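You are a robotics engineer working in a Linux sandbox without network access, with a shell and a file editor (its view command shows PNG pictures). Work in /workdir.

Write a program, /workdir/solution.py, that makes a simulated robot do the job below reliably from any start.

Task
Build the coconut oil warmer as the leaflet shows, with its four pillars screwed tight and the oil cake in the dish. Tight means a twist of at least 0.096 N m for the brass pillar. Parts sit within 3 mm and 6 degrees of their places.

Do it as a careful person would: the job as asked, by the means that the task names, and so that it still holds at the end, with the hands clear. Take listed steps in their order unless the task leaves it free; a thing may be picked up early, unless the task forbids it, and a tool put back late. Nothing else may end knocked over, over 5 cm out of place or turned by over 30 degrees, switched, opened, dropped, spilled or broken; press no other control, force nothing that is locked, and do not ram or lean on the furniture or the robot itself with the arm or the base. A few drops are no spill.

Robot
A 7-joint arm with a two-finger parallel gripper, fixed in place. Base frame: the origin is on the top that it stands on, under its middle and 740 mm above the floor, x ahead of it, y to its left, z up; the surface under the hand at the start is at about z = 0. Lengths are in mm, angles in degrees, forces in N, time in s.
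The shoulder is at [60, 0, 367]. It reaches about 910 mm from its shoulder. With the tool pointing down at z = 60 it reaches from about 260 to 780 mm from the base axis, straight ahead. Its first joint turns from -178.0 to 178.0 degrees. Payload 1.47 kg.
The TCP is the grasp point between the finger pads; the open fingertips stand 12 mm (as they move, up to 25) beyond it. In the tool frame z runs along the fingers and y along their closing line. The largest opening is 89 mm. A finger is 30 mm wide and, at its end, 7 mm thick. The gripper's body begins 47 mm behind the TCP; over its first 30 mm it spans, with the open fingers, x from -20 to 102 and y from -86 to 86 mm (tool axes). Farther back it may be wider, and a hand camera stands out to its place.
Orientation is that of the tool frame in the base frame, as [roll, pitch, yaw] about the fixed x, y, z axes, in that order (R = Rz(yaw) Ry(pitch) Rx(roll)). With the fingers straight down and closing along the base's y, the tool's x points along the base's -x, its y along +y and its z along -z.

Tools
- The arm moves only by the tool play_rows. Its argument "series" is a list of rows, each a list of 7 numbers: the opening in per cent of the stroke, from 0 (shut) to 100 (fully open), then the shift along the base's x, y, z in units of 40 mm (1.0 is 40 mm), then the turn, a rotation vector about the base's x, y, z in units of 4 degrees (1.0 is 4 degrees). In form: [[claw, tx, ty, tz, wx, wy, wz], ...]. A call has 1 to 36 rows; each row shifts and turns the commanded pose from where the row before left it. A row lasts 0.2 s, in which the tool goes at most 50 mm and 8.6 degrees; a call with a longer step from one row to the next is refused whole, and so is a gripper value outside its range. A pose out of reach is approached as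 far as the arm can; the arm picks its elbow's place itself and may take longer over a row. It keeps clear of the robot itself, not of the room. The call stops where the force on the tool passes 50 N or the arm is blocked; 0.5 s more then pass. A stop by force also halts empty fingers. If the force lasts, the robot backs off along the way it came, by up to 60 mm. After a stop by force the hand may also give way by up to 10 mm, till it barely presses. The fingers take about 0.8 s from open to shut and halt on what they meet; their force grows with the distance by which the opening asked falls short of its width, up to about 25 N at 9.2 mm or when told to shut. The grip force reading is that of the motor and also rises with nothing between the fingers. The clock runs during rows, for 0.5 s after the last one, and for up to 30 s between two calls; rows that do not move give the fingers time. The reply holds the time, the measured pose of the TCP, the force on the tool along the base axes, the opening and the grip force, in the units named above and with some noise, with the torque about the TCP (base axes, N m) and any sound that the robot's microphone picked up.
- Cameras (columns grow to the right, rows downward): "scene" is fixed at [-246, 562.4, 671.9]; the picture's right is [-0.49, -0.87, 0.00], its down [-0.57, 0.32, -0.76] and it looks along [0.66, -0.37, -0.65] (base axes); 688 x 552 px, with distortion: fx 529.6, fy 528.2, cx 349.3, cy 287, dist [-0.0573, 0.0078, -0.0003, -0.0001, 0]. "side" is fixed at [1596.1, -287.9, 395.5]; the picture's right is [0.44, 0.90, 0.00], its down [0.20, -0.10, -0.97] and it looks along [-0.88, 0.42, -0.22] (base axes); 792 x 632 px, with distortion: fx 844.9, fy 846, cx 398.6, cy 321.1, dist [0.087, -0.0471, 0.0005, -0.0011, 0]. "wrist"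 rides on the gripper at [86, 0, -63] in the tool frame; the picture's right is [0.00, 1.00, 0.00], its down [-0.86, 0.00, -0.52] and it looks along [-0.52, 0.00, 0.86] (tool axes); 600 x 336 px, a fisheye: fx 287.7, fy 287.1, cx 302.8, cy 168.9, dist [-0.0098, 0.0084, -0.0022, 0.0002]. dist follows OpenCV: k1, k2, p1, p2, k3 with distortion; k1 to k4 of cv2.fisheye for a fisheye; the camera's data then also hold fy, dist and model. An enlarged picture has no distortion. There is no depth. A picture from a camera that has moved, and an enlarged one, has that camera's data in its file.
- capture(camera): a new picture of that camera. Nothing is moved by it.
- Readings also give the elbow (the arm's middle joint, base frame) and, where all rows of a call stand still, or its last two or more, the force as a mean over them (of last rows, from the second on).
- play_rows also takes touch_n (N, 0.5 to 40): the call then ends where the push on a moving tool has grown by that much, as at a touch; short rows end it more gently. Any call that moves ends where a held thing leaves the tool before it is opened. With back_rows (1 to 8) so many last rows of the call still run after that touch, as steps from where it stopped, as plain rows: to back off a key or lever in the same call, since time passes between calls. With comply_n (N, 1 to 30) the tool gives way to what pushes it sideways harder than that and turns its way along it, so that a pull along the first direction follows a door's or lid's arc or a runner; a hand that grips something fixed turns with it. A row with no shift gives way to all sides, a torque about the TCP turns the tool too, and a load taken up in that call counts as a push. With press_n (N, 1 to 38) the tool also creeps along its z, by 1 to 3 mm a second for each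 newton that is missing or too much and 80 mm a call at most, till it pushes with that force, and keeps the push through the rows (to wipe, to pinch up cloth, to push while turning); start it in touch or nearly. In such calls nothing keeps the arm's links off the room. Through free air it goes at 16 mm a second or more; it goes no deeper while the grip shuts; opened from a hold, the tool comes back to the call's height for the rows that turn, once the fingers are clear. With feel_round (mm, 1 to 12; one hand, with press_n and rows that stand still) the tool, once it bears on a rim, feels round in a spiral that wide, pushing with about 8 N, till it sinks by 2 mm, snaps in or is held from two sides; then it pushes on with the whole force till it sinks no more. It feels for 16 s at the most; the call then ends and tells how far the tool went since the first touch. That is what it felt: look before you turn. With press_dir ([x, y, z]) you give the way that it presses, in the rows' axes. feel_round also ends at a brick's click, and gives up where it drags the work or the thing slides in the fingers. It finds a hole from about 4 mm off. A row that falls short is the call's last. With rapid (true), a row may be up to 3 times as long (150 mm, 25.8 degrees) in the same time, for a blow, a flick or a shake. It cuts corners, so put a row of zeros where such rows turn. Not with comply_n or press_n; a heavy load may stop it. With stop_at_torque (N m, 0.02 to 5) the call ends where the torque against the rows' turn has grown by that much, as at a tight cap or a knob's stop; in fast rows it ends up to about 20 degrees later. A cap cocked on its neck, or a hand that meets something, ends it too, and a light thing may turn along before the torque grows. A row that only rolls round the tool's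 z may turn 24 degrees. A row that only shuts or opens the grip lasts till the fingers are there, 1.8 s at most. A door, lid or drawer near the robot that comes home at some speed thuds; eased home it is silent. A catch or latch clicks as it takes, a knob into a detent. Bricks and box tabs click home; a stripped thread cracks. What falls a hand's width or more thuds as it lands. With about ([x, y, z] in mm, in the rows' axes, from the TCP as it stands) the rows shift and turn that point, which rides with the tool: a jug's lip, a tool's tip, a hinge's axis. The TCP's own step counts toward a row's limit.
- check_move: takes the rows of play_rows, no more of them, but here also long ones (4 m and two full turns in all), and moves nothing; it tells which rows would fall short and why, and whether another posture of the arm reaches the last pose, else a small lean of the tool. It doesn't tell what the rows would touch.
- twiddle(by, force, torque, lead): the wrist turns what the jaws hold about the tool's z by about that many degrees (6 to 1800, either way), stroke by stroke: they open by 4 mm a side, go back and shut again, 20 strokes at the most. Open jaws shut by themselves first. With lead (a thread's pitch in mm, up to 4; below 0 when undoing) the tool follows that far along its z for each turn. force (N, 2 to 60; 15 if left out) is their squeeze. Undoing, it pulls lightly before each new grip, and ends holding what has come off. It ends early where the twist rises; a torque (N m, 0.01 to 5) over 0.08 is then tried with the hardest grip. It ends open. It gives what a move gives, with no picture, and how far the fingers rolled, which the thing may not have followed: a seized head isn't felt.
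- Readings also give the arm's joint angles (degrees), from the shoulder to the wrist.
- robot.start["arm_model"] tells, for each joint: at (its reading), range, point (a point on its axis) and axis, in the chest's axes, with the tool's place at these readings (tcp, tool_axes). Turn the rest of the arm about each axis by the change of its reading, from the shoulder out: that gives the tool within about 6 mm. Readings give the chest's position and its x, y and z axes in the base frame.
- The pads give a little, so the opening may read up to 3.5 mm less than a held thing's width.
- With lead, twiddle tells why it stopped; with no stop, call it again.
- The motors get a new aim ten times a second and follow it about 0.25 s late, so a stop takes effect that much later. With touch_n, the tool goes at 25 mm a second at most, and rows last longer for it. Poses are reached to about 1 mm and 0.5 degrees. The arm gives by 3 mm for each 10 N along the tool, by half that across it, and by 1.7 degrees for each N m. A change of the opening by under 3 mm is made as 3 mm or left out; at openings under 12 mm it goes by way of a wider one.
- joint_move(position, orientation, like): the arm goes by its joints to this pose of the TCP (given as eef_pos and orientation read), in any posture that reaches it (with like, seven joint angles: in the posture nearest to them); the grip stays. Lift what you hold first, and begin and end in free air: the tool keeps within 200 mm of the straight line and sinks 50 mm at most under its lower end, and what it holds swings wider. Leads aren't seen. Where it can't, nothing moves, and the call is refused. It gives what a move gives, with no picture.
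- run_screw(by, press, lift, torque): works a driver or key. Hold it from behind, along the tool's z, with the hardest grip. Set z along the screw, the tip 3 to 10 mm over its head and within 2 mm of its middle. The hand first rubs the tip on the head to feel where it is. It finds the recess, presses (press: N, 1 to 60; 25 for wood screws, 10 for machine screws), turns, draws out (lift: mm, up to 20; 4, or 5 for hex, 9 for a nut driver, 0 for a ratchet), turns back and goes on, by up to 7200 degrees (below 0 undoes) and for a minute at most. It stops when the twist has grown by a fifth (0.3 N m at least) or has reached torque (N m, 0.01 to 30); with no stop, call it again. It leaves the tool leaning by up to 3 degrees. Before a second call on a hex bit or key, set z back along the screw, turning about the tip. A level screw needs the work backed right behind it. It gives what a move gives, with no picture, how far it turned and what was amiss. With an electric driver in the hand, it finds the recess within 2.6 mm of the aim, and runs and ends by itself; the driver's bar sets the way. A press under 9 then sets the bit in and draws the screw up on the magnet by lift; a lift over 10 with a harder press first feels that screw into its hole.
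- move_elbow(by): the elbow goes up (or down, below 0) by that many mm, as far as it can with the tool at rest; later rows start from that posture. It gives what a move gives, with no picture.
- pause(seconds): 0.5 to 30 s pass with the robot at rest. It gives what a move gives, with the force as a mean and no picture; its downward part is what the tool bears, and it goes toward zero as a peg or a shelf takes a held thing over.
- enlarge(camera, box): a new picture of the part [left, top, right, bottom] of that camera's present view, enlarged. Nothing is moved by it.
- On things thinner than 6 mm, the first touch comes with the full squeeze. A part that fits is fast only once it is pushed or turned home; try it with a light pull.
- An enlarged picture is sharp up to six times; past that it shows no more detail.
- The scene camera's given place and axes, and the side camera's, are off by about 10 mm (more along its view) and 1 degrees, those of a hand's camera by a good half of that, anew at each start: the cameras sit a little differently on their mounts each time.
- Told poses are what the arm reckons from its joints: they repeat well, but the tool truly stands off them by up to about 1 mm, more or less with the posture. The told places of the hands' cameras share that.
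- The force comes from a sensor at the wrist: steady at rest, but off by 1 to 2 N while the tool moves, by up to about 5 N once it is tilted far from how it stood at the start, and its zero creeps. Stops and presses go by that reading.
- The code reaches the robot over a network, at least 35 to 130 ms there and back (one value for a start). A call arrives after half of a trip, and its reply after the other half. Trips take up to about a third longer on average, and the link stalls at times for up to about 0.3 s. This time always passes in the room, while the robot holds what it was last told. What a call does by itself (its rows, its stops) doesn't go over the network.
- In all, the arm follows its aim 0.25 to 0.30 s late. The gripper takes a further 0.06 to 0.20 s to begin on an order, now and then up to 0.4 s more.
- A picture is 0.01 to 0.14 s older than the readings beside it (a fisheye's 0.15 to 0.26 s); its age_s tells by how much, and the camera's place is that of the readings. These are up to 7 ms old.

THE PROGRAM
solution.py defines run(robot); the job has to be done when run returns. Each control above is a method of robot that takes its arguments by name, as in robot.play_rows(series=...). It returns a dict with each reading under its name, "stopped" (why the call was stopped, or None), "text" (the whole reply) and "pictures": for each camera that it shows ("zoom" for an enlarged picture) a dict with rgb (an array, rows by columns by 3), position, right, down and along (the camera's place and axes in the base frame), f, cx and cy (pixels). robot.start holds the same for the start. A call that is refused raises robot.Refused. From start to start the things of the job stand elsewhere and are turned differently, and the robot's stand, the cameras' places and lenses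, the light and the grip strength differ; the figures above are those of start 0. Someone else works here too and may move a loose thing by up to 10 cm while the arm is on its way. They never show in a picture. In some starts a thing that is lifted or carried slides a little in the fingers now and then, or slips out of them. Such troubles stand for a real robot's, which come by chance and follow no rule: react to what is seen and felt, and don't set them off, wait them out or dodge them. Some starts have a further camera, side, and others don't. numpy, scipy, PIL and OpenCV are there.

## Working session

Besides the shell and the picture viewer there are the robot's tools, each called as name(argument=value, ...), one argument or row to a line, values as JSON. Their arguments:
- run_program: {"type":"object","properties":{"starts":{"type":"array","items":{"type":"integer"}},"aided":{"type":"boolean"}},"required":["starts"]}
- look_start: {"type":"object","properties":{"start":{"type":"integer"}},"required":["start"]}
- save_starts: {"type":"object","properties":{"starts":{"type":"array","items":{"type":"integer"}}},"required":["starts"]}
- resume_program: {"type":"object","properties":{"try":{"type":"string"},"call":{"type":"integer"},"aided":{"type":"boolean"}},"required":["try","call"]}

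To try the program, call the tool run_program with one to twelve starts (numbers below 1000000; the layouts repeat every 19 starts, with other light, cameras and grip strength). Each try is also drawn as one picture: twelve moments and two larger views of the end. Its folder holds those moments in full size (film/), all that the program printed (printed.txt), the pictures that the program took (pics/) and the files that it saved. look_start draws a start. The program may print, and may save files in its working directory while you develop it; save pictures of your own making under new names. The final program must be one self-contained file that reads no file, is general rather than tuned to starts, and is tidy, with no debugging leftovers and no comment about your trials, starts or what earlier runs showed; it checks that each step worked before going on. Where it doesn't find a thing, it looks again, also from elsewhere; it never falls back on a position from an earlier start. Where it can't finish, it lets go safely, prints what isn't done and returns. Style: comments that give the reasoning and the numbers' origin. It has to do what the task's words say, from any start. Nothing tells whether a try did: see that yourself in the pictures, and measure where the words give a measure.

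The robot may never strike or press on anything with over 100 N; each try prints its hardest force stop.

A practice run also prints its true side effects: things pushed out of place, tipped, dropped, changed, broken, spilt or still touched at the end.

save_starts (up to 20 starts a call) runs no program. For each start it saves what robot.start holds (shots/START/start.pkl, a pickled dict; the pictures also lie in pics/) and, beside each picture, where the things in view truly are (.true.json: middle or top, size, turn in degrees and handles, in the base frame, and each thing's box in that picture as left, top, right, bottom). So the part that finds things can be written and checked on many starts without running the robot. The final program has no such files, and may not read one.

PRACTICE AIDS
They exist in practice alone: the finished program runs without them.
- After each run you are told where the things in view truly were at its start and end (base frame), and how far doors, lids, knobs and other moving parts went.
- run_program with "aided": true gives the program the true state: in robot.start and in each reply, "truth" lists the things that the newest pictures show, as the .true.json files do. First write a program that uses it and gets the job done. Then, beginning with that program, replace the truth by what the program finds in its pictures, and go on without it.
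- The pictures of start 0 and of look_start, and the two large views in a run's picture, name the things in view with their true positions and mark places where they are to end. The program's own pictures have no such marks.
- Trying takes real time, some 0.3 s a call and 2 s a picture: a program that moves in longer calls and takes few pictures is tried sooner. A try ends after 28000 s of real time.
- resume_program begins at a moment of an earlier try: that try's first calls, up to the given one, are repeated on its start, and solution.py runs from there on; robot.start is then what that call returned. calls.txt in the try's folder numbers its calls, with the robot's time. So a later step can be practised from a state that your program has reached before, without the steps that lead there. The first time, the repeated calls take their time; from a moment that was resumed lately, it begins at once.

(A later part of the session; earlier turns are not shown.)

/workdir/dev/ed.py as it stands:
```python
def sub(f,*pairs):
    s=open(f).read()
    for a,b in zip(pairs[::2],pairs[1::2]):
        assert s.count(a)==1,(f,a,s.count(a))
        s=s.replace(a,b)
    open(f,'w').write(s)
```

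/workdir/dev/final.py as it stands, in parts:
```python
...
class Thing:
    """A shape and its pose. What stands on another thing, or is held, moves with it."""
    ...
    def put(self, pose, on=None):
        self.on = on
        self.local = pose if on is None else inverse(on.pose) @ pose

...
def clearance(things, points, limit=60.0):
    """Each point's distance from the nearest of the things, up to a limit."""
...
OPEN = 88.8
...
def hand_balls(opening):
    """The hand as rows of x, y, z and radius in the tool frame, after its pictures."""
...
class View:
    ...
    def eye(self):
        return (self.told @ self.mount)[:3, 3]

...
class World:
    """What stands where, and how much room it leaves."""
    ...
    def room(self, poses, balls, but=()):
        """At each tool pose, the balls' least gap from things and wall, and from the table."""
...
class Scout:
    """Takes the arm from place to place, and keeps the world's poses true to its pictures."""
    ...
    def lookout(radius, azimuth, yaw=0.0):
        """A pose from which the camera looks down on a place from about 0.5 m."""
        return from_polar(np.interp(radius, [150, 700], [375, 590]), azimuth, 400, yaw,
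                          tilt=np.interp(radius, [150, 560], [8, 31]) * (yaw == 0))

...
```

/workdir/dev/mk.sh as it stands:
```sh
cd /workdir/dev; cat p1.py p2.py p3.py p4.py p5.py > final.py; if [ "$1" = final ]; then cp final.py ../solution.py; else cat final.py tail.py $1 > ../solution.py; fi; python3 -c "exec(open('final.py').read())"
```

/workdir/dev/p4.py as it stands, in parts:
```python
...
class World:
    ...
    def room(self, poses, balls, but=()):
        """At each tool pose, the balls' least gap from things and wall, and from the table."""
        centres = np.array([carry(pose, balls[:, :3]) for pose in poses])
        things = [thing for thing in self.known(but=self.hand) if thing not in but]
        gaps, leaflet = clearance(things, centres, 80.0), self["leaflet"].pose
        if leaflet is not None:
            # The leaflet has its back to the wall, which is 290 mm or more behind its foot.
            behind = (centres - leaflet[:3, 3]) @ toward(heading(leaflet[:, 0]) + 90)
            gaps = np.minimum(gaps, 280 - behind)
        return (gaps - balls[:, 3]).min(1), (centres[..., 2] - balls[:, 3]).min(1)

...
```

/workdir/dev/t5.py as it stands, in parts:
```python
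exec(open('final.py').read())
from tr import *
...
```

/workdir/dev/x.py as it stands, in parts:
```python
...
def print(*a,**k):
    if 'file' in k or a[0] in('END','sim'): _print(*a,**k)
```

run_program(
  starts=[43,44,45,46,47,48,49,50,51],
  aided=false,
)

```text
start 43: the program ran to its end; ended at 35 s after 28 calls; force stops 0; side effects: none; picture: runs/029_start43/film.png
truly, at the start (base frame, mm): slate base middle [515.0, 311.0, 23.0], turned -92.0 degrees; candle cup middle [543.0, 102.0, 7.0], turned 104.0 degrees; tealight middle [870.0, 24.0, 9.0], turned -137.0 degrees; glass chimney middle [661.0, 303.0, 28.0], turned -162.0 degrees; top plate middle [807.0, 292.0, 16.0], turned 24.0 degrees; teal dish middle [204.0, -13.0, 21.0], turned -13.0 degrees; coconut oil cake middle [303.0, 359.0, 9.0], turned -167.0 degrees; teal lid middle [697.0, 51.0, 15.0], turned -69.0 degrees; round brush middle [292.0, 233.0, 69.0], turned -4.0 degrees; oil dipper middle [348.0, 229.0, 63.0], turned -4.0 degrees; brass pillar middle [232.0, 181.0, 50.0], turned -4.0 degrees; brass pillar middle [288.0, 177.0, 50.0], turned -4.0 degrees; brass pillar middle [344.0, 173.0, 50.0], turned -4.0 degrees; brass pillar middle [236.0, 237.0, 50.0], turned -4.0 degrees; parts block middle [290.0, 205.0, 11.0], turned -4.0 degrees
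truly, at the end (base frame, mm): slate base middle [515.0, 311.0, 23.0], turned -92.0 degrees; candle cup middle [543.0, 102.0, 7.0], turned 104.0 degrees; tealight middle [870.0, 24.0, 9.0], turned -137.0 degrees; glass chimney middle [661.0, 303.0, 28.0], turned -162.0 degrees; top plate middle [807.0, 292.0, 16.0], turned 24.0 degrees; teal dish middle [204.0, -13.0, 21.0], turned -13.0 degrees; coconut oil cake middle [303.0, 359.0, 9.0], turned -167.0 degrees; teal lid middle [697.0, 51.0, 15.0], turned -69.0 degrees; round brush middle [292.0, 233.0, 69.0], turned -4.0 degrees; oil dipper middle [348.0, 229.0, 63.0], turned -4.0 degrees; brass pillar middle [232.0, 181.0, 50.0], turned -4.0 degrees; brass pillar middle [288.0, 177.0, 50.0], turned -4.0 degrees; brass pillar middle [344.0, 173.0, 50.0], turned -4.0 degrees; brass pillar middle [236.0, 237.0, 50.0], turned -4.0 degrees; parts block middle [290.0, 205.0, 11.0], turned -4.0 degrees
9 calibrate the slate is nowhere to be seen
13 calibrate the slate is nowhere to be seen
17 calibrate the slate is nowhere to be seen
21 calibrate the slate is nowhere to be seen
25 calibrate the slate is nowhere to be seen
30 calibrate the slate is nowhere to be seen
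34 calibrate the slate is nowhere to be seen
Stopped, because the slate is nowhere to be seen. Not done: pillar, pillar, pillar, pillar, cup, tealight, chimney, plate, dish, cake, lid, dipper, brush
sim 35.2 real 28 elbow [  0 999   0   0] MB 108

start 44: the program ran to its end; ended at 37 s after 28 calls; force stops 0; side effects: none; picture: runs/029_start44/film.png
truly, at the start (base frame, mm): slate base middle [517.0, -164.0, 23.0], turned 128.0 degrees; candle cup middle [504.0, 162.0, 7.0], turned 117.0 degrees; tealight middle [798.0, -178.0, 9.0], turned -150.0 degrees; glass chimney middle [883.0, -72.0, 28.0], turned -165.0 degrees; top plate middle [678.0, 59.0, 16.0], turned -18.0 degrees; teal dish middle [183.0, 29.0, 21.0], turned -9.0 degrees; coconut oil cake middle [45.0, -176.0, 9.0], turned -145.0 degrees; teal lid middle [828.0, 94.0, 15.0], turned 15.0 degrees; round brush middle [371.0, 125.0, 69.0], turned -28.0 degrees; oil dipper middle [420.0, 98.0, 63.0], turned -28.0 degrees; brass pillar middle [295.0, 102.0, 50.0], turned -28.0 degrees; brass pillar middle [344.0, 75.0, 50.0], turned -28.0 degrees; brass pillar middle [394.0, 49.0, 50.0], turned -28.0 degrees; brass pillar middle [321.0, 151.0, 50.0], turned -28.0 degrees; parts block middle [358.0, 100.0, 11.0], turned -28.0 degrees; leaflet middle [401.0, 311.0, 133.0], turned 2.0 degrees
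truly, at the end (base frame, mm): slate base middle [517.0, -164.0, 23.0], turned 128.0 degrees; candle cup middle [504.0, 162.0, 7.0], turned 117.0 degrees; tealight middle [798.0, -178.0, 9.0], turned -150.0 degrees; glass chimney middle [883.0, -72.0, 28.0], turned -165.0 degrees; top plate middle [678.0, 59.0, 16.0], turned -18.0 degrees; teal dish middle [183.0, 29.0, 21.0], turned -9.0 degrees; coconut oil cake middle [45.0, -176.0, 9.0], turned -145.0 degrees; teal lid middle [828.0, 94.0, 15.0], turned 15.0 degrees; round brush middle [371.0, 125.0, 69.0], turned -28.0 degrees; oil dipper middle [420.0, 98.0, 63.0], turned -28.0 degrees; brass pillar middle [295.0, 102.0, 50.0], turned -28.0 degrees; brass pillar middle [344.0, 75.0, 50.0], turned -28.0 degrees; brass pillar middle [394.0, 49.0, 50.0], turned -28.0 degrees; brass pillar middle [321.0, 151.0, 50.0], turned -28.0 degrees
10 calibrate the slate is nowhere to be seen
14 calibrate the slate is nowhere to be seen
18 calibrate the slate is nowhere to be seen
23 calibrate the slate is nowhere to be seen
27 calibrate the slate is nowhere to be seen
31 calibrate the slate is nowhere to be seen
35 calibrate the slate is nowhere to be seen
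Stopped, because the slate is nowhere to be seen. Not done: pillar, pillar, pillar, pillar, cup, tealight, chimney, plate, dish, cake, lid, dipper, brush
sim 36.7 real 30 elbow [  0 999   0   0] MB 108

start 45: the program ran to its end; ended at 35 s after 28 calls; force stops 0; side effects: none; picture: runs/029_start45/film.png
truly, at the start (base frame, mm): slate base middle [404.0, 337.0, 23.0], turned 148.0 degrees; candle cup middle [567.0, 124.0, 7.0], turned 42.0 degrees; tealight middle [448.0, 122.0, 9.0], turned -118.0 degrees; glass chimney middle [723.0, 358.0, 28.0], turned 7.0 degrees; top plate middle [520.0, 496.0, 16.0], turned 20.0 degrees; teal dish middle [178.0, 56.0, 21.0], turned 179.0 degrees; coconut oil cake middle [291.0, -71.0, 9.0], turned 157.0 degrees; teal lid middle [646.0, 212.0, 15.0], turned 84.0 degrees; round brush middle [232.0, 207.0, 69.0], turned 40.0 degrees; oil dipper middle [276.0, 242.0, 63.0], turned 40.0 degrees; brass pillar middle [225.0, 128.0, 50.0], turned 40.0 degrees; brass pillar middle [268.0, 163.0, 50.0], turned 40.0 degrees; brass pillar middle [311.0, 199.0, 50.0], turned 40.0 degrees; brass pillar middle [189.0, 171.0, 50.0], turned 40.0 degrees; leaflet middle [265.0, 610.0, 133.0], turned 46.0 degrees; plate rest middle [520.0, 496.0, 6.0], turned 20.0 degrees
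truly, at the end (base frame, mm): slate base middle [404.0, 337.0, 23.0], turned 148.0 degrees; candle cup middle [567.0, 124.0, 7.0], turned 42.0 degrees; tealight middle [448.0, 122.0, 9.0], turned -118.0 degrees; glass chimney middle [723.0, 358.0, 28.0], turned 7.0 degrees; top plate middle [520.0, 496.0, 16.0], turned 20.0 degrees; teal dish middle [178.0, 56.0, 21.0], turned 179.0 degrees; coconut oil cake middle [291.0, -71.0, 9.0], turned 157.0 degrees; teal lid middle [646.0, 212.0, 15.0], turned 84.0 degrees; round brush middle [232.0, 207.0, 69.0], turned 40.0 degrees; oil dipper middle [276.0, 242.0, 63.0], turned 40.0 degrees; brass pillar middle [225.0, 128.0, 50.0], turned 40.0 degrees; brass pillar middle [268.0, 163.0, 50.0], turned 40.0 degrees; brass pillar middle [311.0, 199.0, 50.0], turned 40.0 degrees; brass pillar middle [189.0, 171.0, 50.0], turned 40.0 degrees; parts block middle [250.0, 185.0, 11.0], turned 40.0 degrees
8 calibrate the slate is nowhere to be seen
12 calibrate the slate is nowhere to be seen
16 calibrate the slate is nowhere to be seen
20 calibrate the slate is nowhere to be seen
25 calibrate the slate is nowhere to be seen
29 calibrate the slate is nowhere to be seen
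33 calibrate the slate is nowhere to be seen
Stopped, because the slate is nowhere to be seen. Not done: pillar, pillar, pillar, pillar, cup, tealight, chimney, plate, dish, cake, lid, dipper, brush
sim 34.5 real 30 elbow [  0 999   0   0] MB 108

start 46: the program ran to its end; ended at 36 s after 28 calls; force stops 0; side effects: none; picture: runs/029_start46/film.png
truly, at the start (base frame, mm): slate base middle [377.0, -340.0, 23.0], turned 137.0 degrees; candle cup middle [487.0, -256.0, 7.0], turned -126.0 degrees; tealight middle [242.0, 19.0, 9.0], turned 70.0 degrees; glass chimney middle [362.0, -67.0, 28.0], turned -145.0 degrees; top plate middle [147.0, -187.0, 16.0], turned 135.0 degrees; teal dish middle [346.0, -502.0, 21.0], turned 166.0 degrees; coconut oil cake middle [621.0, -422.0, 9.0], turned 133.0 degrees; teal lid middle [200.0, -405.0, 15.0], turned -16.0 degrees; round brush middle [512.0, -516.0, 69.0], turned 122.0 degrees; oil dipper middle [482.0, -469.0, 63.0], turned 122.0 degrees; brass pillar middle [589.0, -533.0, 50.0], turned 122.0 degrees; brass pillar middle [559.0, -486.0, 50.0], turned 122.0 degrees; brass pillar middle [529.0, -439.0, 50.0], turned 122.0 degrees; brass pillar middle [542.0, -563.0, 50.0], turned 122.0 degrees
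truly, at the end (base frame, mm): slate base middle [377.0, -340.0, 23.0], turned 137.0 degrees; candle cup middle [487.0, -256.0, 7.0], turned -126.0 degrees; tealight middle [242.0, 19.0, 9.0], turned 70.0 degrees; glass chimney middle [362.0, -67.0, 28.0], turned -145.0 degrees; top plate middle [147.0, -187.0, 16.0], turned 135.0 degrees; teal dish middle [346.0, -502.0, 21.0], turned 166.0 degrees; coconut oil cake middle [621.0, -422.0, 9.0], turned 133.0 degrees; teal lid middle [200.0, -405.0, 15.0], turned -16.0 degrees; round brush middle [512.0, -516.0, 69.0], turned 122.0 degrees; oil dipper middle [482.0, -469.0, 63.0], turned 122.0 degrees; brass pillar middle [589.0, -533.0, 50.0], turned 122.0 degrees; brass pillar middle [559.0, -486.0, 50.0], turned 122.0 degrees; brass pillar middle [529.0, -439.0, 50.0], turned 122.0 degrees; brass pillar middle [542.0, -563.0, 50.0], turned 122.0 degrees
9 calibrate the slate is nowhere to be seen
13 calibrate the slate is nowhere to be seen
17 calibrate the slate is nowhere to be seen
22 calibrate the slate is nowhere to be seen
26 calibrate the slate is nowhere to be seen
30 calibrate the slate is nowhere to be seen
34 calibrate the slate is nowhere to be seen
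Stopped, because the slate is nowhere to be seen. Not done: pillar, pillar, pillar, pillar, cup, tealight, chimney, plate, dish, cake, lid, dipper, brush
sim 35.9 real 29 elbow [  0 999   0   0] MB 108

start 47: the program ran to its end; ended at 37 s after 28 calls; force stops 0; side effects: none; picture: runs/029_start47/film.png
truly, at the start (base frame, mm): slate base middle [426.0, 304.0, 23.0], turned 84.0 degrees; candle cup middle [339.0, 134.0, 7.0], turned -50.0 degrees; tealight middle [28.0, 331.0, 9.0], turned 3.0 degrees; glass chimney middle [262.0, 330.0, 28.0], turned 94.0 degrees; top plate middle [211.0, 149.0, 16.0], turned 147.0 degrees; teal dish middle [752.0, 170.0, 21.0], turned -152.0 degrees; coconut oil cake middle [616.0, 338.0, 9.0], turned -24.0 degrees; teal lid middle [342.0, 29.0, 15.0], turned 83.0 degrees; round brush middle [486.0, 44.0, 69.0], turned -180.0 degrees; oil dipper middle [430.0, 43.0, 63.0], turned -180.0 degrees; brass pillar middle [542.0, 100.0, 50.0], turned -180.0 degrees; brass pillar middle [486.0, 100.0, 50.0], turned -180.0 degrees; brass pillar middle [430.0, 99.0, 50.0], turned -180.0 degrees; brass pillar middle [542.0, 44.0, 50.0], turned -180.0 degrees; leaflet middle [365.0, -124.0, 133.0], turned -180.0 degrees; parts block middle [486.0, 72.0, 11.0], turned -180.0 degrees
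truly, at the end (base frame, mm): slate base middle [426.0, 304.0, 23.0], turned 84.0 degrees; candle cup middle [339.0, 134.0, 7.0], turned -50.0 degrees; tealight middle [28.0, 331.0, 9.0], turned 3.0 degrees; glass chimney middle [262.0, 330.0, 28.0], turned 94.0 degrees; top plate middle [211.0, 149.0, 16.0], turned 147.0 degrees; teal dish middle [752.0, 170.0, 21.0], turned -152.0 degrees; coconut oil cake middle [616.0, 338.0, 9.0], turned -24.0 degrees; teal lid middle [342.0, 29.0, 15.0], turned 83.0 degrees; round brush middle [486.0, 44.0, 69.0], turned -180.0 degrees; oil dipper middle [430.0, 43.0, 63.0], turned -180.0 degrees; brass pillar middle [542.0, 100.0, 50.0], turned -180.0 degrees; brass pillar middle [486.0, 100.0, 50.0], turned -180.0 degrees; brass pillar middle [430.0, 99.0, 50.0], turned -180.0 degrees; brass pillar middle [542.0, 44.0, 50.0], turned -180.0 degrees; plate rest middle [211.0, 149.0, 6.0], turned 147.0 degrees
11 calibrate the slate is nowhere to be seen
15 calibrate the slate is nowhere to be seen
19 calibrate the slate is nowhere to be seen
23 calibrate the slate is nowhere to be seen
27 calibrate the slate is nowhere to be seen
31 calibrate the slate is nowhere to be seen
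35 calibrate the slate is nowhere to be seen
Stopped, because the slate is nowhere to be seen. Not done: pillar, pillar, pillar, pillar, cup, tealight, chimney, plate, dish, cake, lid, dipper, brush
sim 37.0 real 32 elbow [  0 999   0   0] MB 108

start 48: the program ran to its end; ended at 36 s after 28 calls; force stops 0; side effects: none; picture: runs/029_start48/film.png
truly, at the start (base frame, mm): slate base middle [555.0, -140.0, 23.0], turned 138.0 degrees; candle cup middle [362.0, -265.0, 7.0], turned -70.0 degrees; tealight middle [403.0, 67.0, 9.0], turned 170.0 degrees; glass chimney middle [258.0, 151.0, 28.0], turned 165.0 degrees; top plate middle [283.0, -97.0, 16.0], turned 158.0 degrees; teal dish middle [545.0, -386.0, 21.0], turned 25.0 degrees; coconut oil cake middle [759.0, -115.0, 9.0], turned -177.0 degrees; teal lid middle [412.0, -203.0, 15.0], turned 136.0 degrees; round brush middle [658.0, -357.0, 69.0], turned 143.0 degrees; oil dipper middle [613.0, -324.0, 63.0], turned 143.0 degrees; brass pillar middle [736.0, -346.0, 50.0], turned 143.0 degrees; brass pillar middle [691.0, -312.0, 50.0], turned 143.0 degrees; brass pillar middle [647.0, -279.0, 50.0], turned 143.0 degrees; brass pillar middle [703.0, -391.0, 50.0], turned 143.0 degrees; plate rest middle [283.0, -97.0, 6.0], turned 158.0 degrees
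truly, at the end (base frame, mm): slate base middle [555.0, -140.0, 23.0], turned 138.0 degrees; candle cup middle [362.0, -265.0, 7.0], turned -70.0 degrees; tealight middle [403.0, 67.0, 9.0], turned 170.0 degrees; glass chimney middle [258.0, 151.0, 28.0], turned 165.0 degrees; top plate middle [283.0, -97.0, 16.0], turned 158.0 degrees; teal dish middle [545.0, -386.0, 21.0], turned 25.0 degrees; coconut oil cake middle [759.0, -115.0, 9.0], turned -177.0 degrees; teal lid middle [412.0, -203.0, 15.0], turned 136.0 degrees; round brush middle [658.0, -357.0, 69.0], turned 143.0 degrees; oil dipper middle [613.0, -324.0, 63.0], turned 143.0 degrees; brass pillar middle [736.0, -346.0, 50.0], turned 143.0 degrees; brass pillar middle [691.0, -312.0, 50.0], turned 143.0 degrees; brass pillar middle [647.0, -279.0, 50.0], turned 143.0 degrees; brass pillar middle [703.0, -391.0, 50.0], turned 143.0 degrees; plate rest middle [283.0, -97.0, 6.0], turned 158.0 degrees
10 calibrate the slate is nowhere to be seen
14 calibrate the slate is nowhere to be seen
18 calibrate the slate is nowhere to be seen
22 calibrate the slate is nowhere to be seen
26 calibrate the slate is nowhere to be seen
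30 calibrate the slate is nowhere to be seen
34 calibrate the slate is nowhere to be seen
Stopped, because the slate is nowhere to be seen. Not done: pillar, pillar, pillar, pillar, cup, tealight, chimney, plate, dish, cake, lid, dipper, brush
sim 35.6 real 30 elbow [  0 999   0   0] MB 108

start 49: the program ran to its end; ended at 36 s after 28 calls; force stops 0; side effects: none; picture: runs/029_start49/film.png
truly, at the start (base frame, mm): slate base middle [440.0, 235.0, 23.0], turned 180.0 degrees; candle cup middle [385.0, 395.0, 7.0], turned 79.0 degrees; tealight middle [283.0, 284.0, 9.0], turned 4.0 degrees; glass chimney middle [414.0, 92.0, 28.0], turned 120.0 degrees; top plate middle [255.0, 99.0, 16.0], turned -174.0 degrees; teal dish middle [600.0, 100.0, 21.0], turned 180.0 degrees; coconut oil cake middle [695.0, 75.0, 9.0], turned 19.0 degrees; teal lid middle [246.0, 384.0, 15.0], turned -172.0 degrees; round brush middle [716.0, 238.0, 69.0], turned -163.0 degrees; oil dipper middle [662.0, 222.0, 63.0], turned -163.0 degrees; brass pillar middle [753.0, 308.0, 50.0], turned -163.0 degrees; brass pillar middle [699.0, 292.0, 50.0], turned -163.0 degrees; brass pillar middle [646.0, 275.0, 50.0], turned -163.0 degrees; brass pillar middle [769.0, 255.0, 50.0], turned -163.0 degrees; leaflet middle [365.0, -112.0, 133.0], turned 174.0 degrees; plate rest middle [255.0, 99.0, 6.0], turned -174.0 degrees
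truly, at the end (base frame, mm): slate base middle [440.0, 235.0, 23.0], turned 180.0 degrees; candle cup middle [385.0, 395.0, 7.0], turned 79.0 degrees; tealight middle [283.0, 284.0, 9.0], turned 4.0 degrees; glass chimney middle [414.0, 92.0, 28.0], turned 120.0 degrees; top plate middle [255.0, 99.0, 16.0], turned -174.0 degrees; teal dish middle [600.0, 100.0, 21.0], turned 180.0 degrees; coconut oil cake middle [695.0, 75.0, 9.0], turned 19.0 degrees; teal lid middle [246.0, 384.0, 15.0], turned -172.0 degrees; round brush middle [716.0, 238.0, 69.0], turned -163.0 degrees; oil dipper middle [662.0, 222.0, 63.0], turned -163.0 degrees; brass pillar middle [753.0, 308.0, 50.0], turned -163.0 degrees; brass pillar middle [699.0, 292.0, 50.0], turned -163.0 degrees; brass pillar middle [646.0, 275.0, 50.0], turned -163.0 degrees; brass pillar middle [769.0, 255.0, 50.0], turned -163.0 degrees; leaflet middle [365.0, -112.0, 133.0], turned 174.0 degrees; plate rest middle [255.0, 99.0, 6.0], turned -174.0 degrees
11 calibrate the slate is nowhere to be seen
15 calibrate the slate is nowhere to be seen
18 calibrate the slate is nowhere to be seen
22 calibrate the slate is nowhere to be seen
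26 calibrate the slate is nowhere to be seen
30 calibrate the slate is nowhere to be seen
34 calibrate the slate is nowhere to be seen
Stopped, because the slate is nowhere to be seen. Not done: pillar, pillar, pillar, pillar, cup, tealight, chimney, plate, dish, cake, lid, dipper, brush
sim 35.5 real 31 elbow [  0 999   0   0] MB 108

start 50: the program ran to its end; ended at 34 s after 28 calls; force stops 0; side effects: none; picture: runs/029_start50/film.png
truly, at the start (base frame, mm): slate base middle [542.0, 63.0, 23.0], turned 87.0 degrees; candle cup middle [445.0, 383.0, 7.0], turned 173.0 degrees; tealight middle [149.0, 256.0, 9.0], turned 74.0 degrees; glass chimney middle [285.0, 323.0, 28.0], turned 156.0 degrees; top plate middle [305.0, 66.0, 16.0], turned 159.0 degrees; teal dish middle [868.0, 36.0, 21.0], turned 147.0 degrees; coconut oil cake middle [630.0, 360.0, 9.0], turned 145.0 degrees; teal lid middle [384.0, 233.0, 15.0], turned 171.0 degrees; round brush middle [752.0, 199.0, 69.0], turned -173.0 degrees; oil dipper middle [696.0, 192.0, 63.0], turned -173.0 degrees; brass pillar middle [800.0, 261.0, 50.0], turned -173.0 degrees; brass pillar middle [745.0, 254.0, 50.0], turned -173.0 degrees; brass pillar middle [689.0, 247.0, 50.0], turned -173.0 degrees; brass pillar middle [807.0, 205.0, 50.0], turned -173.0 degrees; leaflet middle [532.0, -183.0, 133.0], turned 176.0 degrees; plate rest middle [305.0, 66.0, 6.0], turned 159.0 degrees
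truly, at the end (base frame, mm): slate base middle [542.0, 63.0, 23.0], turned 87.0 degrees; candle cup middle [445.0, 383.0, 7.0], turned 173.0 degrees; tealight middle [149.0, 256.0, 9.0], turned 74.0 degrees; glass chimney middle [285.0, 323.0, 28.0], turned 156.0 degrees; top plate middle [305.0, 66.0, 16.0], turned 159.0 degrees; teal dish middle [868.0, 36.0, 21.0], turned 147.0 degrees; coconut oil cake middle [630.0, 360.0, 9.0], turned 145.0 degrees; teal lid middle [384.0, 233.0, 15.0], turned 171.0 degrees; round brush middle [752.0, 199.0, 69.0], turned -173.0 degrees; oil dipper middle [696.0, 192.0, 63.0], turned -173.0 degrees; brass pillar middle [800.0, 261.0, 50.0], turned -173.0 degrees; brass pillar middle [745.0, 254.0, 50.0], turned -173.0 degrees; brass pillar middle [689.0, 247.0, 50.0], turned -173.0 degrees; brass pillar middle [807.0, 205.0, 50.0], turned -173.0 degrees; plate rest middle [305.0, 66.0, 6.0], turned 159.0 degrees
8 calibrate the slate is nowhere to be seen
12 calibrate the slate is nowhere to be seen
16 calibrate the slate is nowhere to be seen
20 calibrate the slate is nowhere to be seen
24 calibrate the slate is nowhere to be seen
28 calibrate the slate is nowhere to be seen
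32 calibrate the slate is nowhere to be seen
Stopped, because the slate is nowhere to be seen. Not done: pillar, pillar, pillar, pillar, cup, tealight, chimney, plate, dish, cake, lid, dipper, brush
sim 33.9 real 32 elbow [  0 999   0   0] MB 108

start 51: the program ran to its end; ended at 33 s after 28 calls; force stops 0; side effects: none; picture: runs/029_start51/film.png
truly, at the start (base frame, mm): slate base middle [376.0, 354.0, 23.0], turned 96.0 degrees; candle cup middle [157.0, 316.0, 7.0], turned -70.0 degrees; tealight middle [175.0, 392.0, 9.0], turned 58.0 degrees; glass chimney middle [276.0, 543.0, 28.0], turned 1.0 degrees; top plate middle [189.0, 196.0, 16.0], turned 170.0 degrees; teal dish middle [573.0, 199.0, 21.0], turned -127.0 degrees; coconut oil cake middle [784.0, 235.0, 9.0], turned -111.0 degrees; teal lid middle [-4.0, 330.0, 15.0], turned -153.0 degrees; round brush middle [652.0, 291.0, 69.0], turned 176.0 degrees; oil dipper middle [596.0, 294.0, 63.0], turned 176.0 degrees; brass pillar middle [712.0, 343.0, 50.0], turned 176.0 degrees; brass pillar middle [656.0, 347.0, 50.0], turned 176.0 degrees; brass pillar middle [600.0, 350.0, 50.0], turned 176.0 degrees; brass pillar middle [708.0, 287.0, 50.0], turned 176.0 degrees; plate rest middle [189.0, 196.0, 6.0], turned 170.0 degrees
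truly, at the end (base frame, mm): slate base middle [376.0, 354.0, 23.0], turned 96.0 degrees; candle cup middle [157.0, 316.0, 7.0], turned -70.0 degrees; tealight middle [175.0, 392.0, 9.0], turned 58.0 degrees; glass chimney middle [276.0, 543.0, 28.0], turned 1.0 degrees; top plate middle [189.0, 196.0, 16.0], turned 170.0 degrees; teal dish middle [573.0, 199.0, 21.0], turned -127.0 degrees; coconut oil cake middle [784.0, 235.0, 9.0], turned -111.0 degrees; teal lid middle [-4.0, 330.0, 15.0], turned -153.0 degrees; round brush middle [652.0, 291.0, 69.0], turned 176.0 degrees; oil dipper middle [596.0, 294.0, 63.0], turned 176.0 degrees; brass pillar middle [712.0, 343.0, 50.0], turned 176.0 degrees; brass pillar middle [656.0, 347.0, 50.0], turned 176.0 degrees; brass pillar middle [600.0, 350.0, 50.0], turned 176.0 degrees; brass pillar middle [708.0, 287.0, 50.0], turned 176.0 degrees; plate rest middle [189.0, 196.0, 6.0], turned 170.0 degrees
8 calibrate the slate is nowhere to be seen
12 calibrate the slate is nowhere to be seen
16 calibrate the slate is nowhere to be seen
20 calibrate the slate is nowhere to be seen
24 calibrate the slate is nowhere to be seen
27 calibrate the slate is nowhere to be seen
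31 calibrate the slate is nowhere to be seen
Stopped, because the slate is nowhere to be seen. Not done: pillar, pillar, pillar, pillar, cup, tealight, chimney, plate, dish, cake, lid, dipper, brush
sim 32.9 real 27 elbow [  0 999   0   0] MB 108
```

```bash
cd /workdir/dev && cat ../runs/029_start43/calls.txt | head -12; cat > t29.py <<'E'
exec(open('final.py').read())
w=World(Thing('hand')); w.hand.put(np.eye(4))
poses=[Scout.lookout(r,30+a) for a in (0,25,-25,55,-55,85,-85) for r in (230,640)]
print(w.room(poses,hand_balls(OPEN))[0])
E
python3 t29.py; grep -n "ROOM" p*.py | grep -v "_0\|old"; cat e11.py | head -60
```

```text
1 1.9 s play_rows
2 7.3 s play_rows
3 8.8 s joint_move
4 10.4 s pause
5 11.3 s play_rows
6 12.1 s play_rows
7 13.0 s joint_move
8 14.6 s pause
9 15.4 s play_rows
10 16.3 s play_rows
11 17.1 s joint_move
12 18.7 s pause
[35. 35. 35. 35. 35. 35. 35. 35. 35. 35. 35. 35. 35. 35.]
p4.py:5:ROOM = 22.0             # kept round the hand on its way, for what the shapes leave out
p4.py:121:                    and (gaps(poses) >= np.minimum(needed, ROOM / 3 if cramped else ROOM)).all())
p4.py:209:        return list(itertools.compress(poses, self.world.room(poses, hand_balls(OPEN))[0] > 2 * ROOM))
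from ed import sub
sub('p1.py','REVERSIBLE = ("chimney", "cake") ','REVERSIBLE = ("chimney", "plate", "cake") ')
sub('p4.py','''    def room(self, poses, balls, but=None):''','''    def room(self, poses, balls, but=()):''','if thing is not but]','if thing not in but]')
sub('p5.py','gaps = self.world.room(poses, balls, but=part)[0]','gaps = self.world.room(poses, balls, but=[part, self.world["rest"]])[0]',
'''                gaps, floor = (np.min(room) for room in world.room(poses, balls, but=part))
''','''                gaps, floor = (np.min(room) for room in world.room(poses, balls, but=[part, world["rest"]]))
''',
'''                        cost = 2 * max(0, 12 - gaps) + 8 - gap + 20 * bites.index(bite)
''','''                        # Half of the rest's strips aren't there, so at a pinch they are risked.
                        gaps = world.room(poses, balls, but=[part])[0].min()
                        cost = 2 * max(0, 12 - gaps) + 300 * (gaps < 2.5) + 8 - gap + 20 * bites.index(bite)
''','hand_balls(0), but=part)','hand_balls(0), but=[part])')
sub('t5.py','but=part)[0][0]','but=[part])[0][0]')
```

```bash
cd /workdir/dev && python3 - <<'E'
from ed import sub
sub('p4.py','gaps, leaflet = clearance(things, centres, 80.0), self["leaflet"].pose','gaps, leaflet = clearance(things, centres, 100.0), self["leaflet"].pose')
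E
sh mk.sh; python3 t29.py; cat t5.py
```

```text
[55. 55. 55. 55. 55. 55. 55. 55. 55. 55. 55. 55. 55. 55.]
exec(open('final.py').read())
from tr import *
import time,sys
np.set_printoptions(precision=0,suppress=True,linewidth=170)
NM={'slate':'slate base','plate':'top plate','cup':'candle cup','chimney':'glass chimney','dish':'teal dish','lid':'teal lid','tealight':'tealight','cake':'coconut oil cake'}
class R:
    def __init__(s,d): s.start=d
    def check_move(s,series): assert len(series)<=36; return {'text':'every row is in reach'}
def setup(s):
    T={t['name']:t for t in truth(s)}; J=Job(R(start(s))); P=lambda t:shift(*t['centre'][:2])@turn(z=t['yaw']); W=J.world; A=J.arm
    for k,n in NM.items():
        if n in T: W[k].put(shift(z=12*(k=='plate'))@P(T[n])); W.table.append(P(T[n])[:3,3])
    W['rack'].put(P(T['round brush'])@shift(y=-28))
    if W['plate'].pose is not None: W['rest'].put(shift(z=-12)@W['plate'].pose)
    if 'leaflet' in T: W['leaflet'].put(P(T['leaflet'])@shift(y=-96.5)@turn(x=60))
    J.legs=0
    def go(path,*a,**k): A.hand.put(path[-1]); A.aim=path[-1]; J.legs+=1
    A.go=go; A.rest=A.raise_elbow=lambda:0; go([J.scout.lookout(640,J.scout.middle)]); return J
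def wid(J,w): J.arm.reading={**J.arm.reading,'width':w}
def take(J,part):
    A=J.arm; c=J.choose_grasp(part)
    for _ in range(4):
        if c: break
        J.approach=lambda *a:True; J.drag=lambda t,m,f:print(f'roll{np.linalg.norm(m):.0f}',end=' '); J.scout.sight=lambda p:1; J.drag_clear(part); c=J.choose_grasp(part)
    if not c: raise Trouble()
    g,op,out=c; g=part.pose@g; o=''
    if not J.scout.try_travel(g@shift(z=-HOVER),op): o+='NOWAY1'
    gap=J.world.room([g],hand_balls(op),but=[part])[0][0]; A.go([g]); part.put(part.pose,A.hand); wid(J,GRIPS[part.kind][0]); A.go([out@g]); t=180-lean(g)
    return o+(f"(t{t:.0f},y{polar(g)[3]:.0f})" if t>1 else '')+(f'g{gap:.0f}' if gap<6 else '')+('' if op-GRIPS[part.kind][0]>15 else 'n')
def put(J,part,seats):
    A=J.arm; seat=seats[0]; c=J.choose_seating(part,seat)
    if c is None: return None
    c=(seat,*c); g=J.hand_at(part,*c); o='' if J.scout.try_travel(shift(z=HOVER)@g) else 'NOWAY2'
    part.put(c[0].pose@turn(z=c[1]),c[0].host); wid(J,A.opening+9); A.go([g@shift(z=-HOVER)]); return o+(f'f{c[2]}' if c[2] else '')
if __name__=='__main__':
  for s in ([int(a) for a in sys.argv[1:]] or S):
    J=setup(s); o=f'{s}:'; t0=time.time()
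    for part,seat in J.steps():
        if part.pose is None: o+=f' {part.kind}?'; part.put(seat.pose,seat.host); continue
        o+=' '+part.kind[:3]
        try: o+=take(J,part)
        except Trouble: o+=f' NOGRASP r={polar(part.pose)[0]:.0f}'; part.put(seat.pose,seat.host); continue
        r=put(J,part,[seat]); o+='RELAY' if r is None else r
        part.put(seat.pose if part.kind!='pillar' else shift(z=-4)@seat.pose,seat.host)
    print(o,J.legs,f'{time.time()-t0:.0f}s',flush=True)
```

run_program(
  starts=[43,44],
  aided=false,
)

```text
start 43: the program ran to its end; ended at 1502 s after 851 calls; force stops 0; side effects: none; picture: runs/030_start43/film.png
truly, at the start (base frame, mm): slate base middle [515.0, 311.0, 23.0], turned -92.0 degrees; candle cup middle [543.0, 102.0, 7.0], turned 104.0 degrees; tealight middle [870.0, 24.0, 9.0], turned -137.0 degrees; glass chimney middle [661.0, 303.0, 28.0], turned -162.0 degrees; top plate middle [807.0, 292.0, 16.0], turned 24.0 degrees; teal dish middle [204.0, -13.0, 21.0], turned -13.0 degrees; coconut oil cake middle [303.0, 359.0, 9.0], turned -167.0 degrees; teal lid middle [697.0, 51.0, 15.0], turned -69.0 degrees; round brush middle [292.0, 233.0, 69.0], turned -4.0 degrees; oil dipper middle [348.0, 229.0, 63.0], turned -4.0 degrees; brass pillar middle [232.0, 181.0, 50.0], turned -4.0 degrees; brass pillar middle [288.0, 177.0, 50.0], turned -4.0 degrees; brass pillar middle [344.0, 173.0, 50.0], turned -4.0 degrees; brass pillar middle [236.0, 237.0, 50.0], turned -4.0 degrees; parts block middle [290.0, 205.0, 11.0], turned -4.0 degrees
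truly, at the end (base frame, mm): slate base middle [514.0, 311.0, 23.0], turned -92.0 degrees; candle cup middle [515.0, 339.0, 27.0], turned 106.0 degrees; tealight middle [516.0, 340.0, 35.0], turned 171.0 degrees; glass chimney middle [516.0, 339.0, 48.0], turned -175.0 degrees; top plate middle [516.0, 339.0, 102.0], turned 177.0 degrees; teal dish middle [515.0, 340.0, 117.0], turned -5.0 degrees; coconut oil cake middle [517.0, 340.0, 119.0], turned 168.0 degrees; teal lid middle [516.0, 340.0, 147.0], turned -42.0 degrees; round brush middle [545.0, 230.0, 84.0], turned -23.0 degrees; oil dipper middle [478.0, 233.0, 78.0], turned -13.0 degrees; brass pillar middle [560.0, 291.0, 65.0], turned -42.0 degrees; brass pillar middle [468.0, 295.0, 65.0], turned -28.0 degrees; brass pillar middle [472.0, 387.0, 65.0], turned -32.0 degrees; brass pillar middle [563.0, 383.0, 65.0], turned -2.0 degrees
832 advance tealight the tealight won't go down into its plac
sim 1501.3 real 1966 elbow [170. 554.  28.  69.] MB 354

start 44: the program ran to its end; ended at 1202 s after 637 calls; force stops 0; side effects: none; picture: runs/030_start44/film.png
truly, at the start (base frame, mm): slate base middle [517.0, -164.0, 23.0], turned 128.0 degrees; candle cup middle [504.0, 162.0, 7.0], turned 117.0 degrees; tealight middle [798.0, -178.0, 9.0], turned -150.0 degrees; glass chimney middle [883.0, -72.0, 28.0], turned -165.0 degrees; top plate middle [678.0, 59.0, 16.0], turned -18.0 degrees; teal dish middle [183.0, 29.0, 21.0], turned -9.0 degrees; coconut oil cake middle [45.0, -176.0, 9.0], turned -145.0 degrees; teal lid middle [828.0, 94.0, 15.0], turned 15.0 degrees; round brush middle [371.0, 125.0, 69.0], turned -28.0 degrees; oil dipper middle [420.0,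 98.0, 63.0], turned -28.0 degrees; brass pillar middle [295.0, 102.0, 50.0], turned -28.0 degrees; brass pillar middle [344.0, 75.0, 50.0], turned -28.0 degrees; brass pillar middle [394.0, 49.0, 50.0], turned -28.0 degrees; brass pillar middle [321.0, 151.0, 50.0], turned -28.0 degrees; parts block middle [358.0, 100.0, 11.0], turned -28.0 degrees; leaflet middle [401.0, 311.0, 133.0], turned 2.0 degrees
truly, at the end (base frame, mm): slate base middle [516.0, -164.0, 23.0], turned 128.0 degrees; candle cup middle [534.0, -187.0, 27.0], turned 55.0 degrees; tealight middle [535.0, -187.0, 35.0], turned -4.0 degrees; glass chimney middle [534.0, -186.0, 48.0], turned -170.0 degrees; top plate middle [534.0, -187.0, 102.0], turned -52.0 degrees; teal dish middle [533.0, -187.0, 117.0], turned -41.0 degrees; coconut oil cake middle [532.0, -187.0, 119.0], turned -74.0 degrees; teal lid middle [533.0, -187.0, 147.0], turned -16.0 degrees; round brush middle [440.0, -122.0, 84.0], turned -73.0 degrees; oil dipper middle [493.0, -81.0, 78.0], turned -52.0 degrees; brass pillar middle [469.0, -179.0, 65.0], turned -87.0 degrees; brass pillar middle [541.0, -122.0, 65.0], turned -91.0 degrees; brass pillar middle [598.0, -194.0, 65.0], turned -82.0 degrees; brass pillar middle [526.0, -251.0, 65.0], turned -62.0 degrees
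838 pick chimney the fingers met something on their way d
sim 1201.5 real 1562 elbow [126. 431.  10.  45.] MB 271
```

```bash
cd /workdir/runs; grep -v "fit \|twiddle" 030_start43/log.txt | cut -c1-260 | tail -n 90
```

```text
 852.7    #359 ELBOW pause 94 [ 68.  37. -24. 106. -33.  44. 115.] [514. 344. 143.]
 853.8 #362 choose_seating tealight NONE (1s)
 853.8 #363 choose_seating tealight [504.  11.  33.   2.  40.   3.] fall 0 RELAY (2s)
 853.8 #364 choose_grasp tealight [511.  11.  31.   0.  -0.  -0.] open 52.6 theta 0 out [ 0.  0. 45.] (1s)
 853.8 #365 choose_seating tealight [504.  11.  33.   2.  40.   3.] fall 0 RELAY (1s)
 873.4 #377 choose_seating tealight [570.  37.  63. -87.  36.   0.] fall 1  (2s)
 888.8    #386 ELBOW play_rows 96 [ 67.  40. -22. 100. -27.  52. 118.] [515. 342. 143.]
 890.6    #387 ELBOW move_elbow 96 [ 67.  40. -22. 100. -27.  52. 118.] [515. 342. 143.]
 891.6    #388 ELBOW pause 96 [ 67.  40. -22. 100. -27.  52. 118.] [515. 342. 143.]
 892.7 #391 choose_seating tealight NONE (1s)
 892.7 #392 choose_seating tealight [504.  11.  33.   2.  40.   3.] fall 0 RELAY (2s)
 892.7 #393 choose_grasp tealight [511.  11.  31.   0.  -0.  -0.] open 52.6 theta 0 out [ 0.  0. 45.] (1s)
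 892.7 #394 choose_seating tealight [504.  11.  33.   2.  40.   3.] fall 0 RELAY (1s)
 914.8 #407 choose_seating tealight [568.  37.  63. -87.  36.   0.] fall 1  (2s)
 932.8    #417 ELBOW play_rows 85 [ 64.  39. -18. 100. -31.  52. 121.] [514. 340. 143.]
 934.6    #418 ELBOW move_elbow 85 [ 64.  39. -18. 100. -31.  52. 121.] [514. 340. 143.]
 935.6    #419 ELBOW pause 85 [ 64.  39. -18. 100. -31.  52. 121.] [514. 340. 143.]
 936.7 #423 choose_seating tealight [568.  37.  63. -87.  33.   0.] fall 6  (2s)
 942.3 #431 choose_seating tealight [567.  36.  63.  94.  29.   0.] fall 4  (4s)
 947.6    #435 ELBOW play_rows 43 [ 57.  28. -21. 122. -61.  10.  95.] [515. 339. 143.]
 949.8    #436 ELBOW play_rows 6 [ 43.  28. -15. 124. -69.  -7.  73.] [516. 337. 142.]
 952.1    #437 ELBOW play_rows -94 [  2.  32.  25. 124. -64.  -2.  35.] [516. 338. 143.]
 954.1    #438 ELBOW move_elbow -79 [  7.  30.  20. 127. -50.  -5.  24.] [516. 337. 143.]
 955.3    #439 ELBOW play_rows -170 [-21.  44.  50. 124. -48.   9.  -9.] [516. 336. 144.]
 959.6    #441 ELBOW play_rows -83 [  3.  31.  29. 119.  32.  22. -91.] [517. 335. 143.]
 961.6    #442 ELBOW move_elbow -47 [  18.   29.   15.  117.   46.   26. -100.] [518. 335. 143.]
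 969.9 #451 choose_seating tealight [568.  37.  63. -88.  33.   0.] fall 6  (4s)
 975.0    #455 ELBOW play_rows -39 [ 19.  27.  16. 121.  53.  17. -93.] [517. 336. 144.]
 977.2    #456 ELBOW play_rows -16 [ 27.  28.  17. 124.  65.  -2. -76.] [516. 337. 143.]
 979.5    #457 ELBOW play_rows 49 [ 53.  29.  -6. 124.  67.  -7. -49.] [515. 338. 144.]
 981.5    #458 ELBOW play_rows 161 [ 92.  42. -45. 124.  60.   5.  -9.] [514. 340. 143.]
 983.6    #459 ELBOW move_elbow 87 [ 73.  32. -37. 128. -24.  -1.  59.] [515. 340. 144.]
 985.7    #460 ELBOW play_rows 122 [ 84.  36. -43. 123. -18.  12.  78.] [514. 342. 144.]
 989.1    #462 ELBOW play_rows 88 [ 69.  34. -26. 112. -33.  34. 105.] [512. 342. 143.]
1006.3 #475 lower tealight True off [ 0.43 -0.12  5.64] lean 0.2 F [-0.3, 0.4, -0.1] (10s)
1012.1 #481 advance tealight DONE off [0.44 0.18 0.  ] (3s)
1012.1 #482 choose_grasp chimney [673.  27.  55.   0.  -0.  -0.] open 74 theta 0 out [ 0.  0. 45.] (1s)
1044.1 #503 pick chimney [673.  27. 100.  -0.  -0.   0.] w58.0 g24.5 e-22 (33s)
1044.1 #504 choose_seating chimney [567.  37.  76. -23.   0.   0.] fall 0  (1s)
1061.4    #519 play_rows {'touch_n': 4} eef_pos: [515.0, 339.6, 75.6] | wrist_force: [-0.5, 0.2, 0.7] | width: 58.0 | stopped in row 14: TOUCH
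1065.0 #519 lower chimney True off [ 0.6   0.58 -0.51] lean 0.2 F [-0.5, 0.2, 0.7] (16s)
1070.8 #525 advance chimney DONE off [-0.05 -0.08  0.  ] (3s)
1070.8 #526 choose_grasp plate [798.  19.  32.   6.  25.  -0.] open 57.6 theta 25 out [ 0.  0. 45.] (0s)
1091.2 #540 pick plate [798.  19.  77.   6.  25.  -0.] w43.2 g24.5 e-20 (20s)
1091.2 #541 choose_seating plate [597.  39. 118. 137.  25.   0.] fall 0  (0s)
1097.0    #546 ELBOW play_rows -89 [  1.  59.  31.  70.  -6.  43. -57.] [716. 314. 151.]
1100.3    #548 ELBOW play_rows -93 [  3.  57.  31.  70.  -1.  54. -82.] [665. 339. 164.]
1102.5    #549 ELBOW move_elbow -82 [  7.  55.  25.  70.   5.  54. -85.] [665. 338. 164.]
1103.5    #550 ELBOW play_rows -91 [   8.   56.   30.   65.   -0.   68. -103.] [614. 356. 176.]
1119.5    #562 play_rows {'touch_n': 4} eef_pos: [524.5, 376.5, 119.0] | wrist_force: [-0.3, -0.1, -0.9] | width: 42.8 | stopped in row 12: TOUCH
1122.7 #562 lower plate True off [0.16 0.04 0.36] lean 0.3 F [-0.3, -0.1, -0.9] (10s)
1128.5 #568 advance plate DONE off [-0.01  0.17  0.  ] (3s)
1128.5 #569 choose_grasp dish [145.  -5.  45.   0. -25.  -0.] open 74 theta 25 out [ 0.  0. 45.] (1s)
1155.2 #585 pick dish [145.  -5.  90.   0. -25.   0.] w57.6 g25.3 e-0 (23s)
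1155.2 #586 choose_seating dish [568.  37. 140. -34. -25.   0.] fall 0  (0s)
1169.6    #598 play_rows {'touch_n': 4} eef_pos: [514.1, 339.6, 141.3] | wrist_force: [0.1, 0.2, 0.8] | width: 57.6 | stopped in row 12: TOUCH
1172.7 #598 lower dish True off [0.15 0.14 0.42] lean 0.1 F [0.1, 0.2, 0.8] (11s)
1178.5 #604 advance dish DONE off [-0.46 -0.03  0.  ] (4s)
1178.5 #605 choose_grasp cake [433.  56.  34.   0.  -0.  -0.] open 55.2 theta 0 out [ 0.  0. 45.] (1s)
1201.0 #620 pick cake [433.  56.  79.   0.  -0.  -0.] w38.4 g24.4 e-44 (20s)
1201.0 #621 choose_seating cake [567.  37. 164.  -3.   2.  -1.] fall 19  (5s)
1218.4 #634 lower cake True off [-0.41 -0.54 18.4 ] lean 0.0 F [0.0, 0.3, -0.1] (11s)
1224.2 #640 advance cake DONE off [ 1.27 -0.07  0.  ] (4s)
1224.2 #641 choose_grasp lid [639.   5.  41.   0.  -0.  -0.] open 32 theta 0 out [ 0.  0. 45.] (1s)
1241.4 #653 pick lid [639.   5.  87.  -0.   0.   0.] w15.6 g24.5 e-9 (18s)
1241.4 #654 choose_seating lid [568.  37. 175.  -5.   0.   0.] fall 0  (0s)
1256.2    #667 play_rows {'touch_n': 4} eef_pos: [515.3, 340.4, 173.9] | wrist_force: [-0.3, 0.3, 0.4] | width: 15.6 | stopped in row 8: TOUCH
1258.8 #667 lower lid True off [ 0.81  0.69 -1.26] lean 0.1 F [-0.3, 0.3, 0.4] (12s)
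1264.9 #673 advance lid DONE off [1.23 1.39 0.  ] (4s)
1264.9 #674 choose_grasp dipper [368.  38. 118.   0.  -0.  -0.] open 36 theta 0 out [ 0.  0. 45.] (1s)
1282.0 #687 pick dipper [368.  38. 163.  -0.   0.   0.] w19.6 g25.1 e3 (21s)
1282.0 #688 choose_seating dipper [478.  29. 134.   1.   1.  -0.] fall 0  (0s)
1294.3    #700 play_rows {'touch_n': 4} eef_pos: [477.4, 233.3, 133.7] | wrist_force: [-0.5, 0.1, 1.0] | width: 19.6 | stopped in row 23: TOUCH
1299.7 #700 lower dipper True off [ 0.63 -0.56 -0.4 ] lean 0.3 F [-0.5, 0.1, 1.0] (17s)
1305.7 #706 advance dipper DONE off [0.88 0.32 0.  ] (4s)
1305.7 #707 choose_grasp brush [329.  45. 126.   0.  -0.  -0.] open 32 theta 0 out [ 0.  0. 45.] (1s)
1322.6 #720 pick brush [328.  45. 171.   0.   0.  -0.] w15.6 g25.1 e20 (22s)
1322.6 #721 choose_seating brush [537.  25. 142.   1.  -0.  -0.] fall 0  (0s)
1340.7    #736 play_rows {'touch_n': 4} eef_pos: [544.7, 230.3, 141.5] | wrist_force: [0.2, 0.1, 0.7] | width: 15.6 | stopped in row 23: TOUCH
1346.3 #736 lower brush True off [ 0.21 -0.11 -0.26] lean 0.0 F [0.2, 0.1, 0.7] (19s)
1352.1 #742 advance brush DONE off [-0.92 -0.49  0.  ] (4s)
1359.9 #750 advance lid DONE off [0.68 0.94 0.  ] (7s)
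1364.2 #755 advance dipper DONE off [0.98 0.04 0.  ] (6s)
1391.5 #782 examine brush X0 [546. 230.] 0.73:[545. 229.  84.]L0 0.70:[545. 229.  84.]L0 0.47:[545. 229.  84.]L180 (33s)
1391.5 #782 spot_fallen brush FOUND [544.89 229.2   84.  ] lean 0 (33s)
1435.3 #812 examine brush X1 [546. 230.] 0.75:[545. 229.  84.]L0 0.75:[545. 229.  84.]L0 0.51:[545. 229.  84.]L180 (31s)
1435.3 #812 spot_fallen brush FOUND [544.71 229.35  84.  ] lean 0 (31s)
1480.2 #843 examine brush X2 [546. 230.] 0.75:[545. 229.  84.]L0 0.74:[545. 229.  84.]L0 0.49:[545. 229.  84.]L180 (36s)
1480.2 #843 spot_fallen brush FOUND [544.83 229.25  84.  ] lean 0 (36s)
1501.3 #851 advance brush DONE off [-0.18 -0.14  0.  ] (59s)
```

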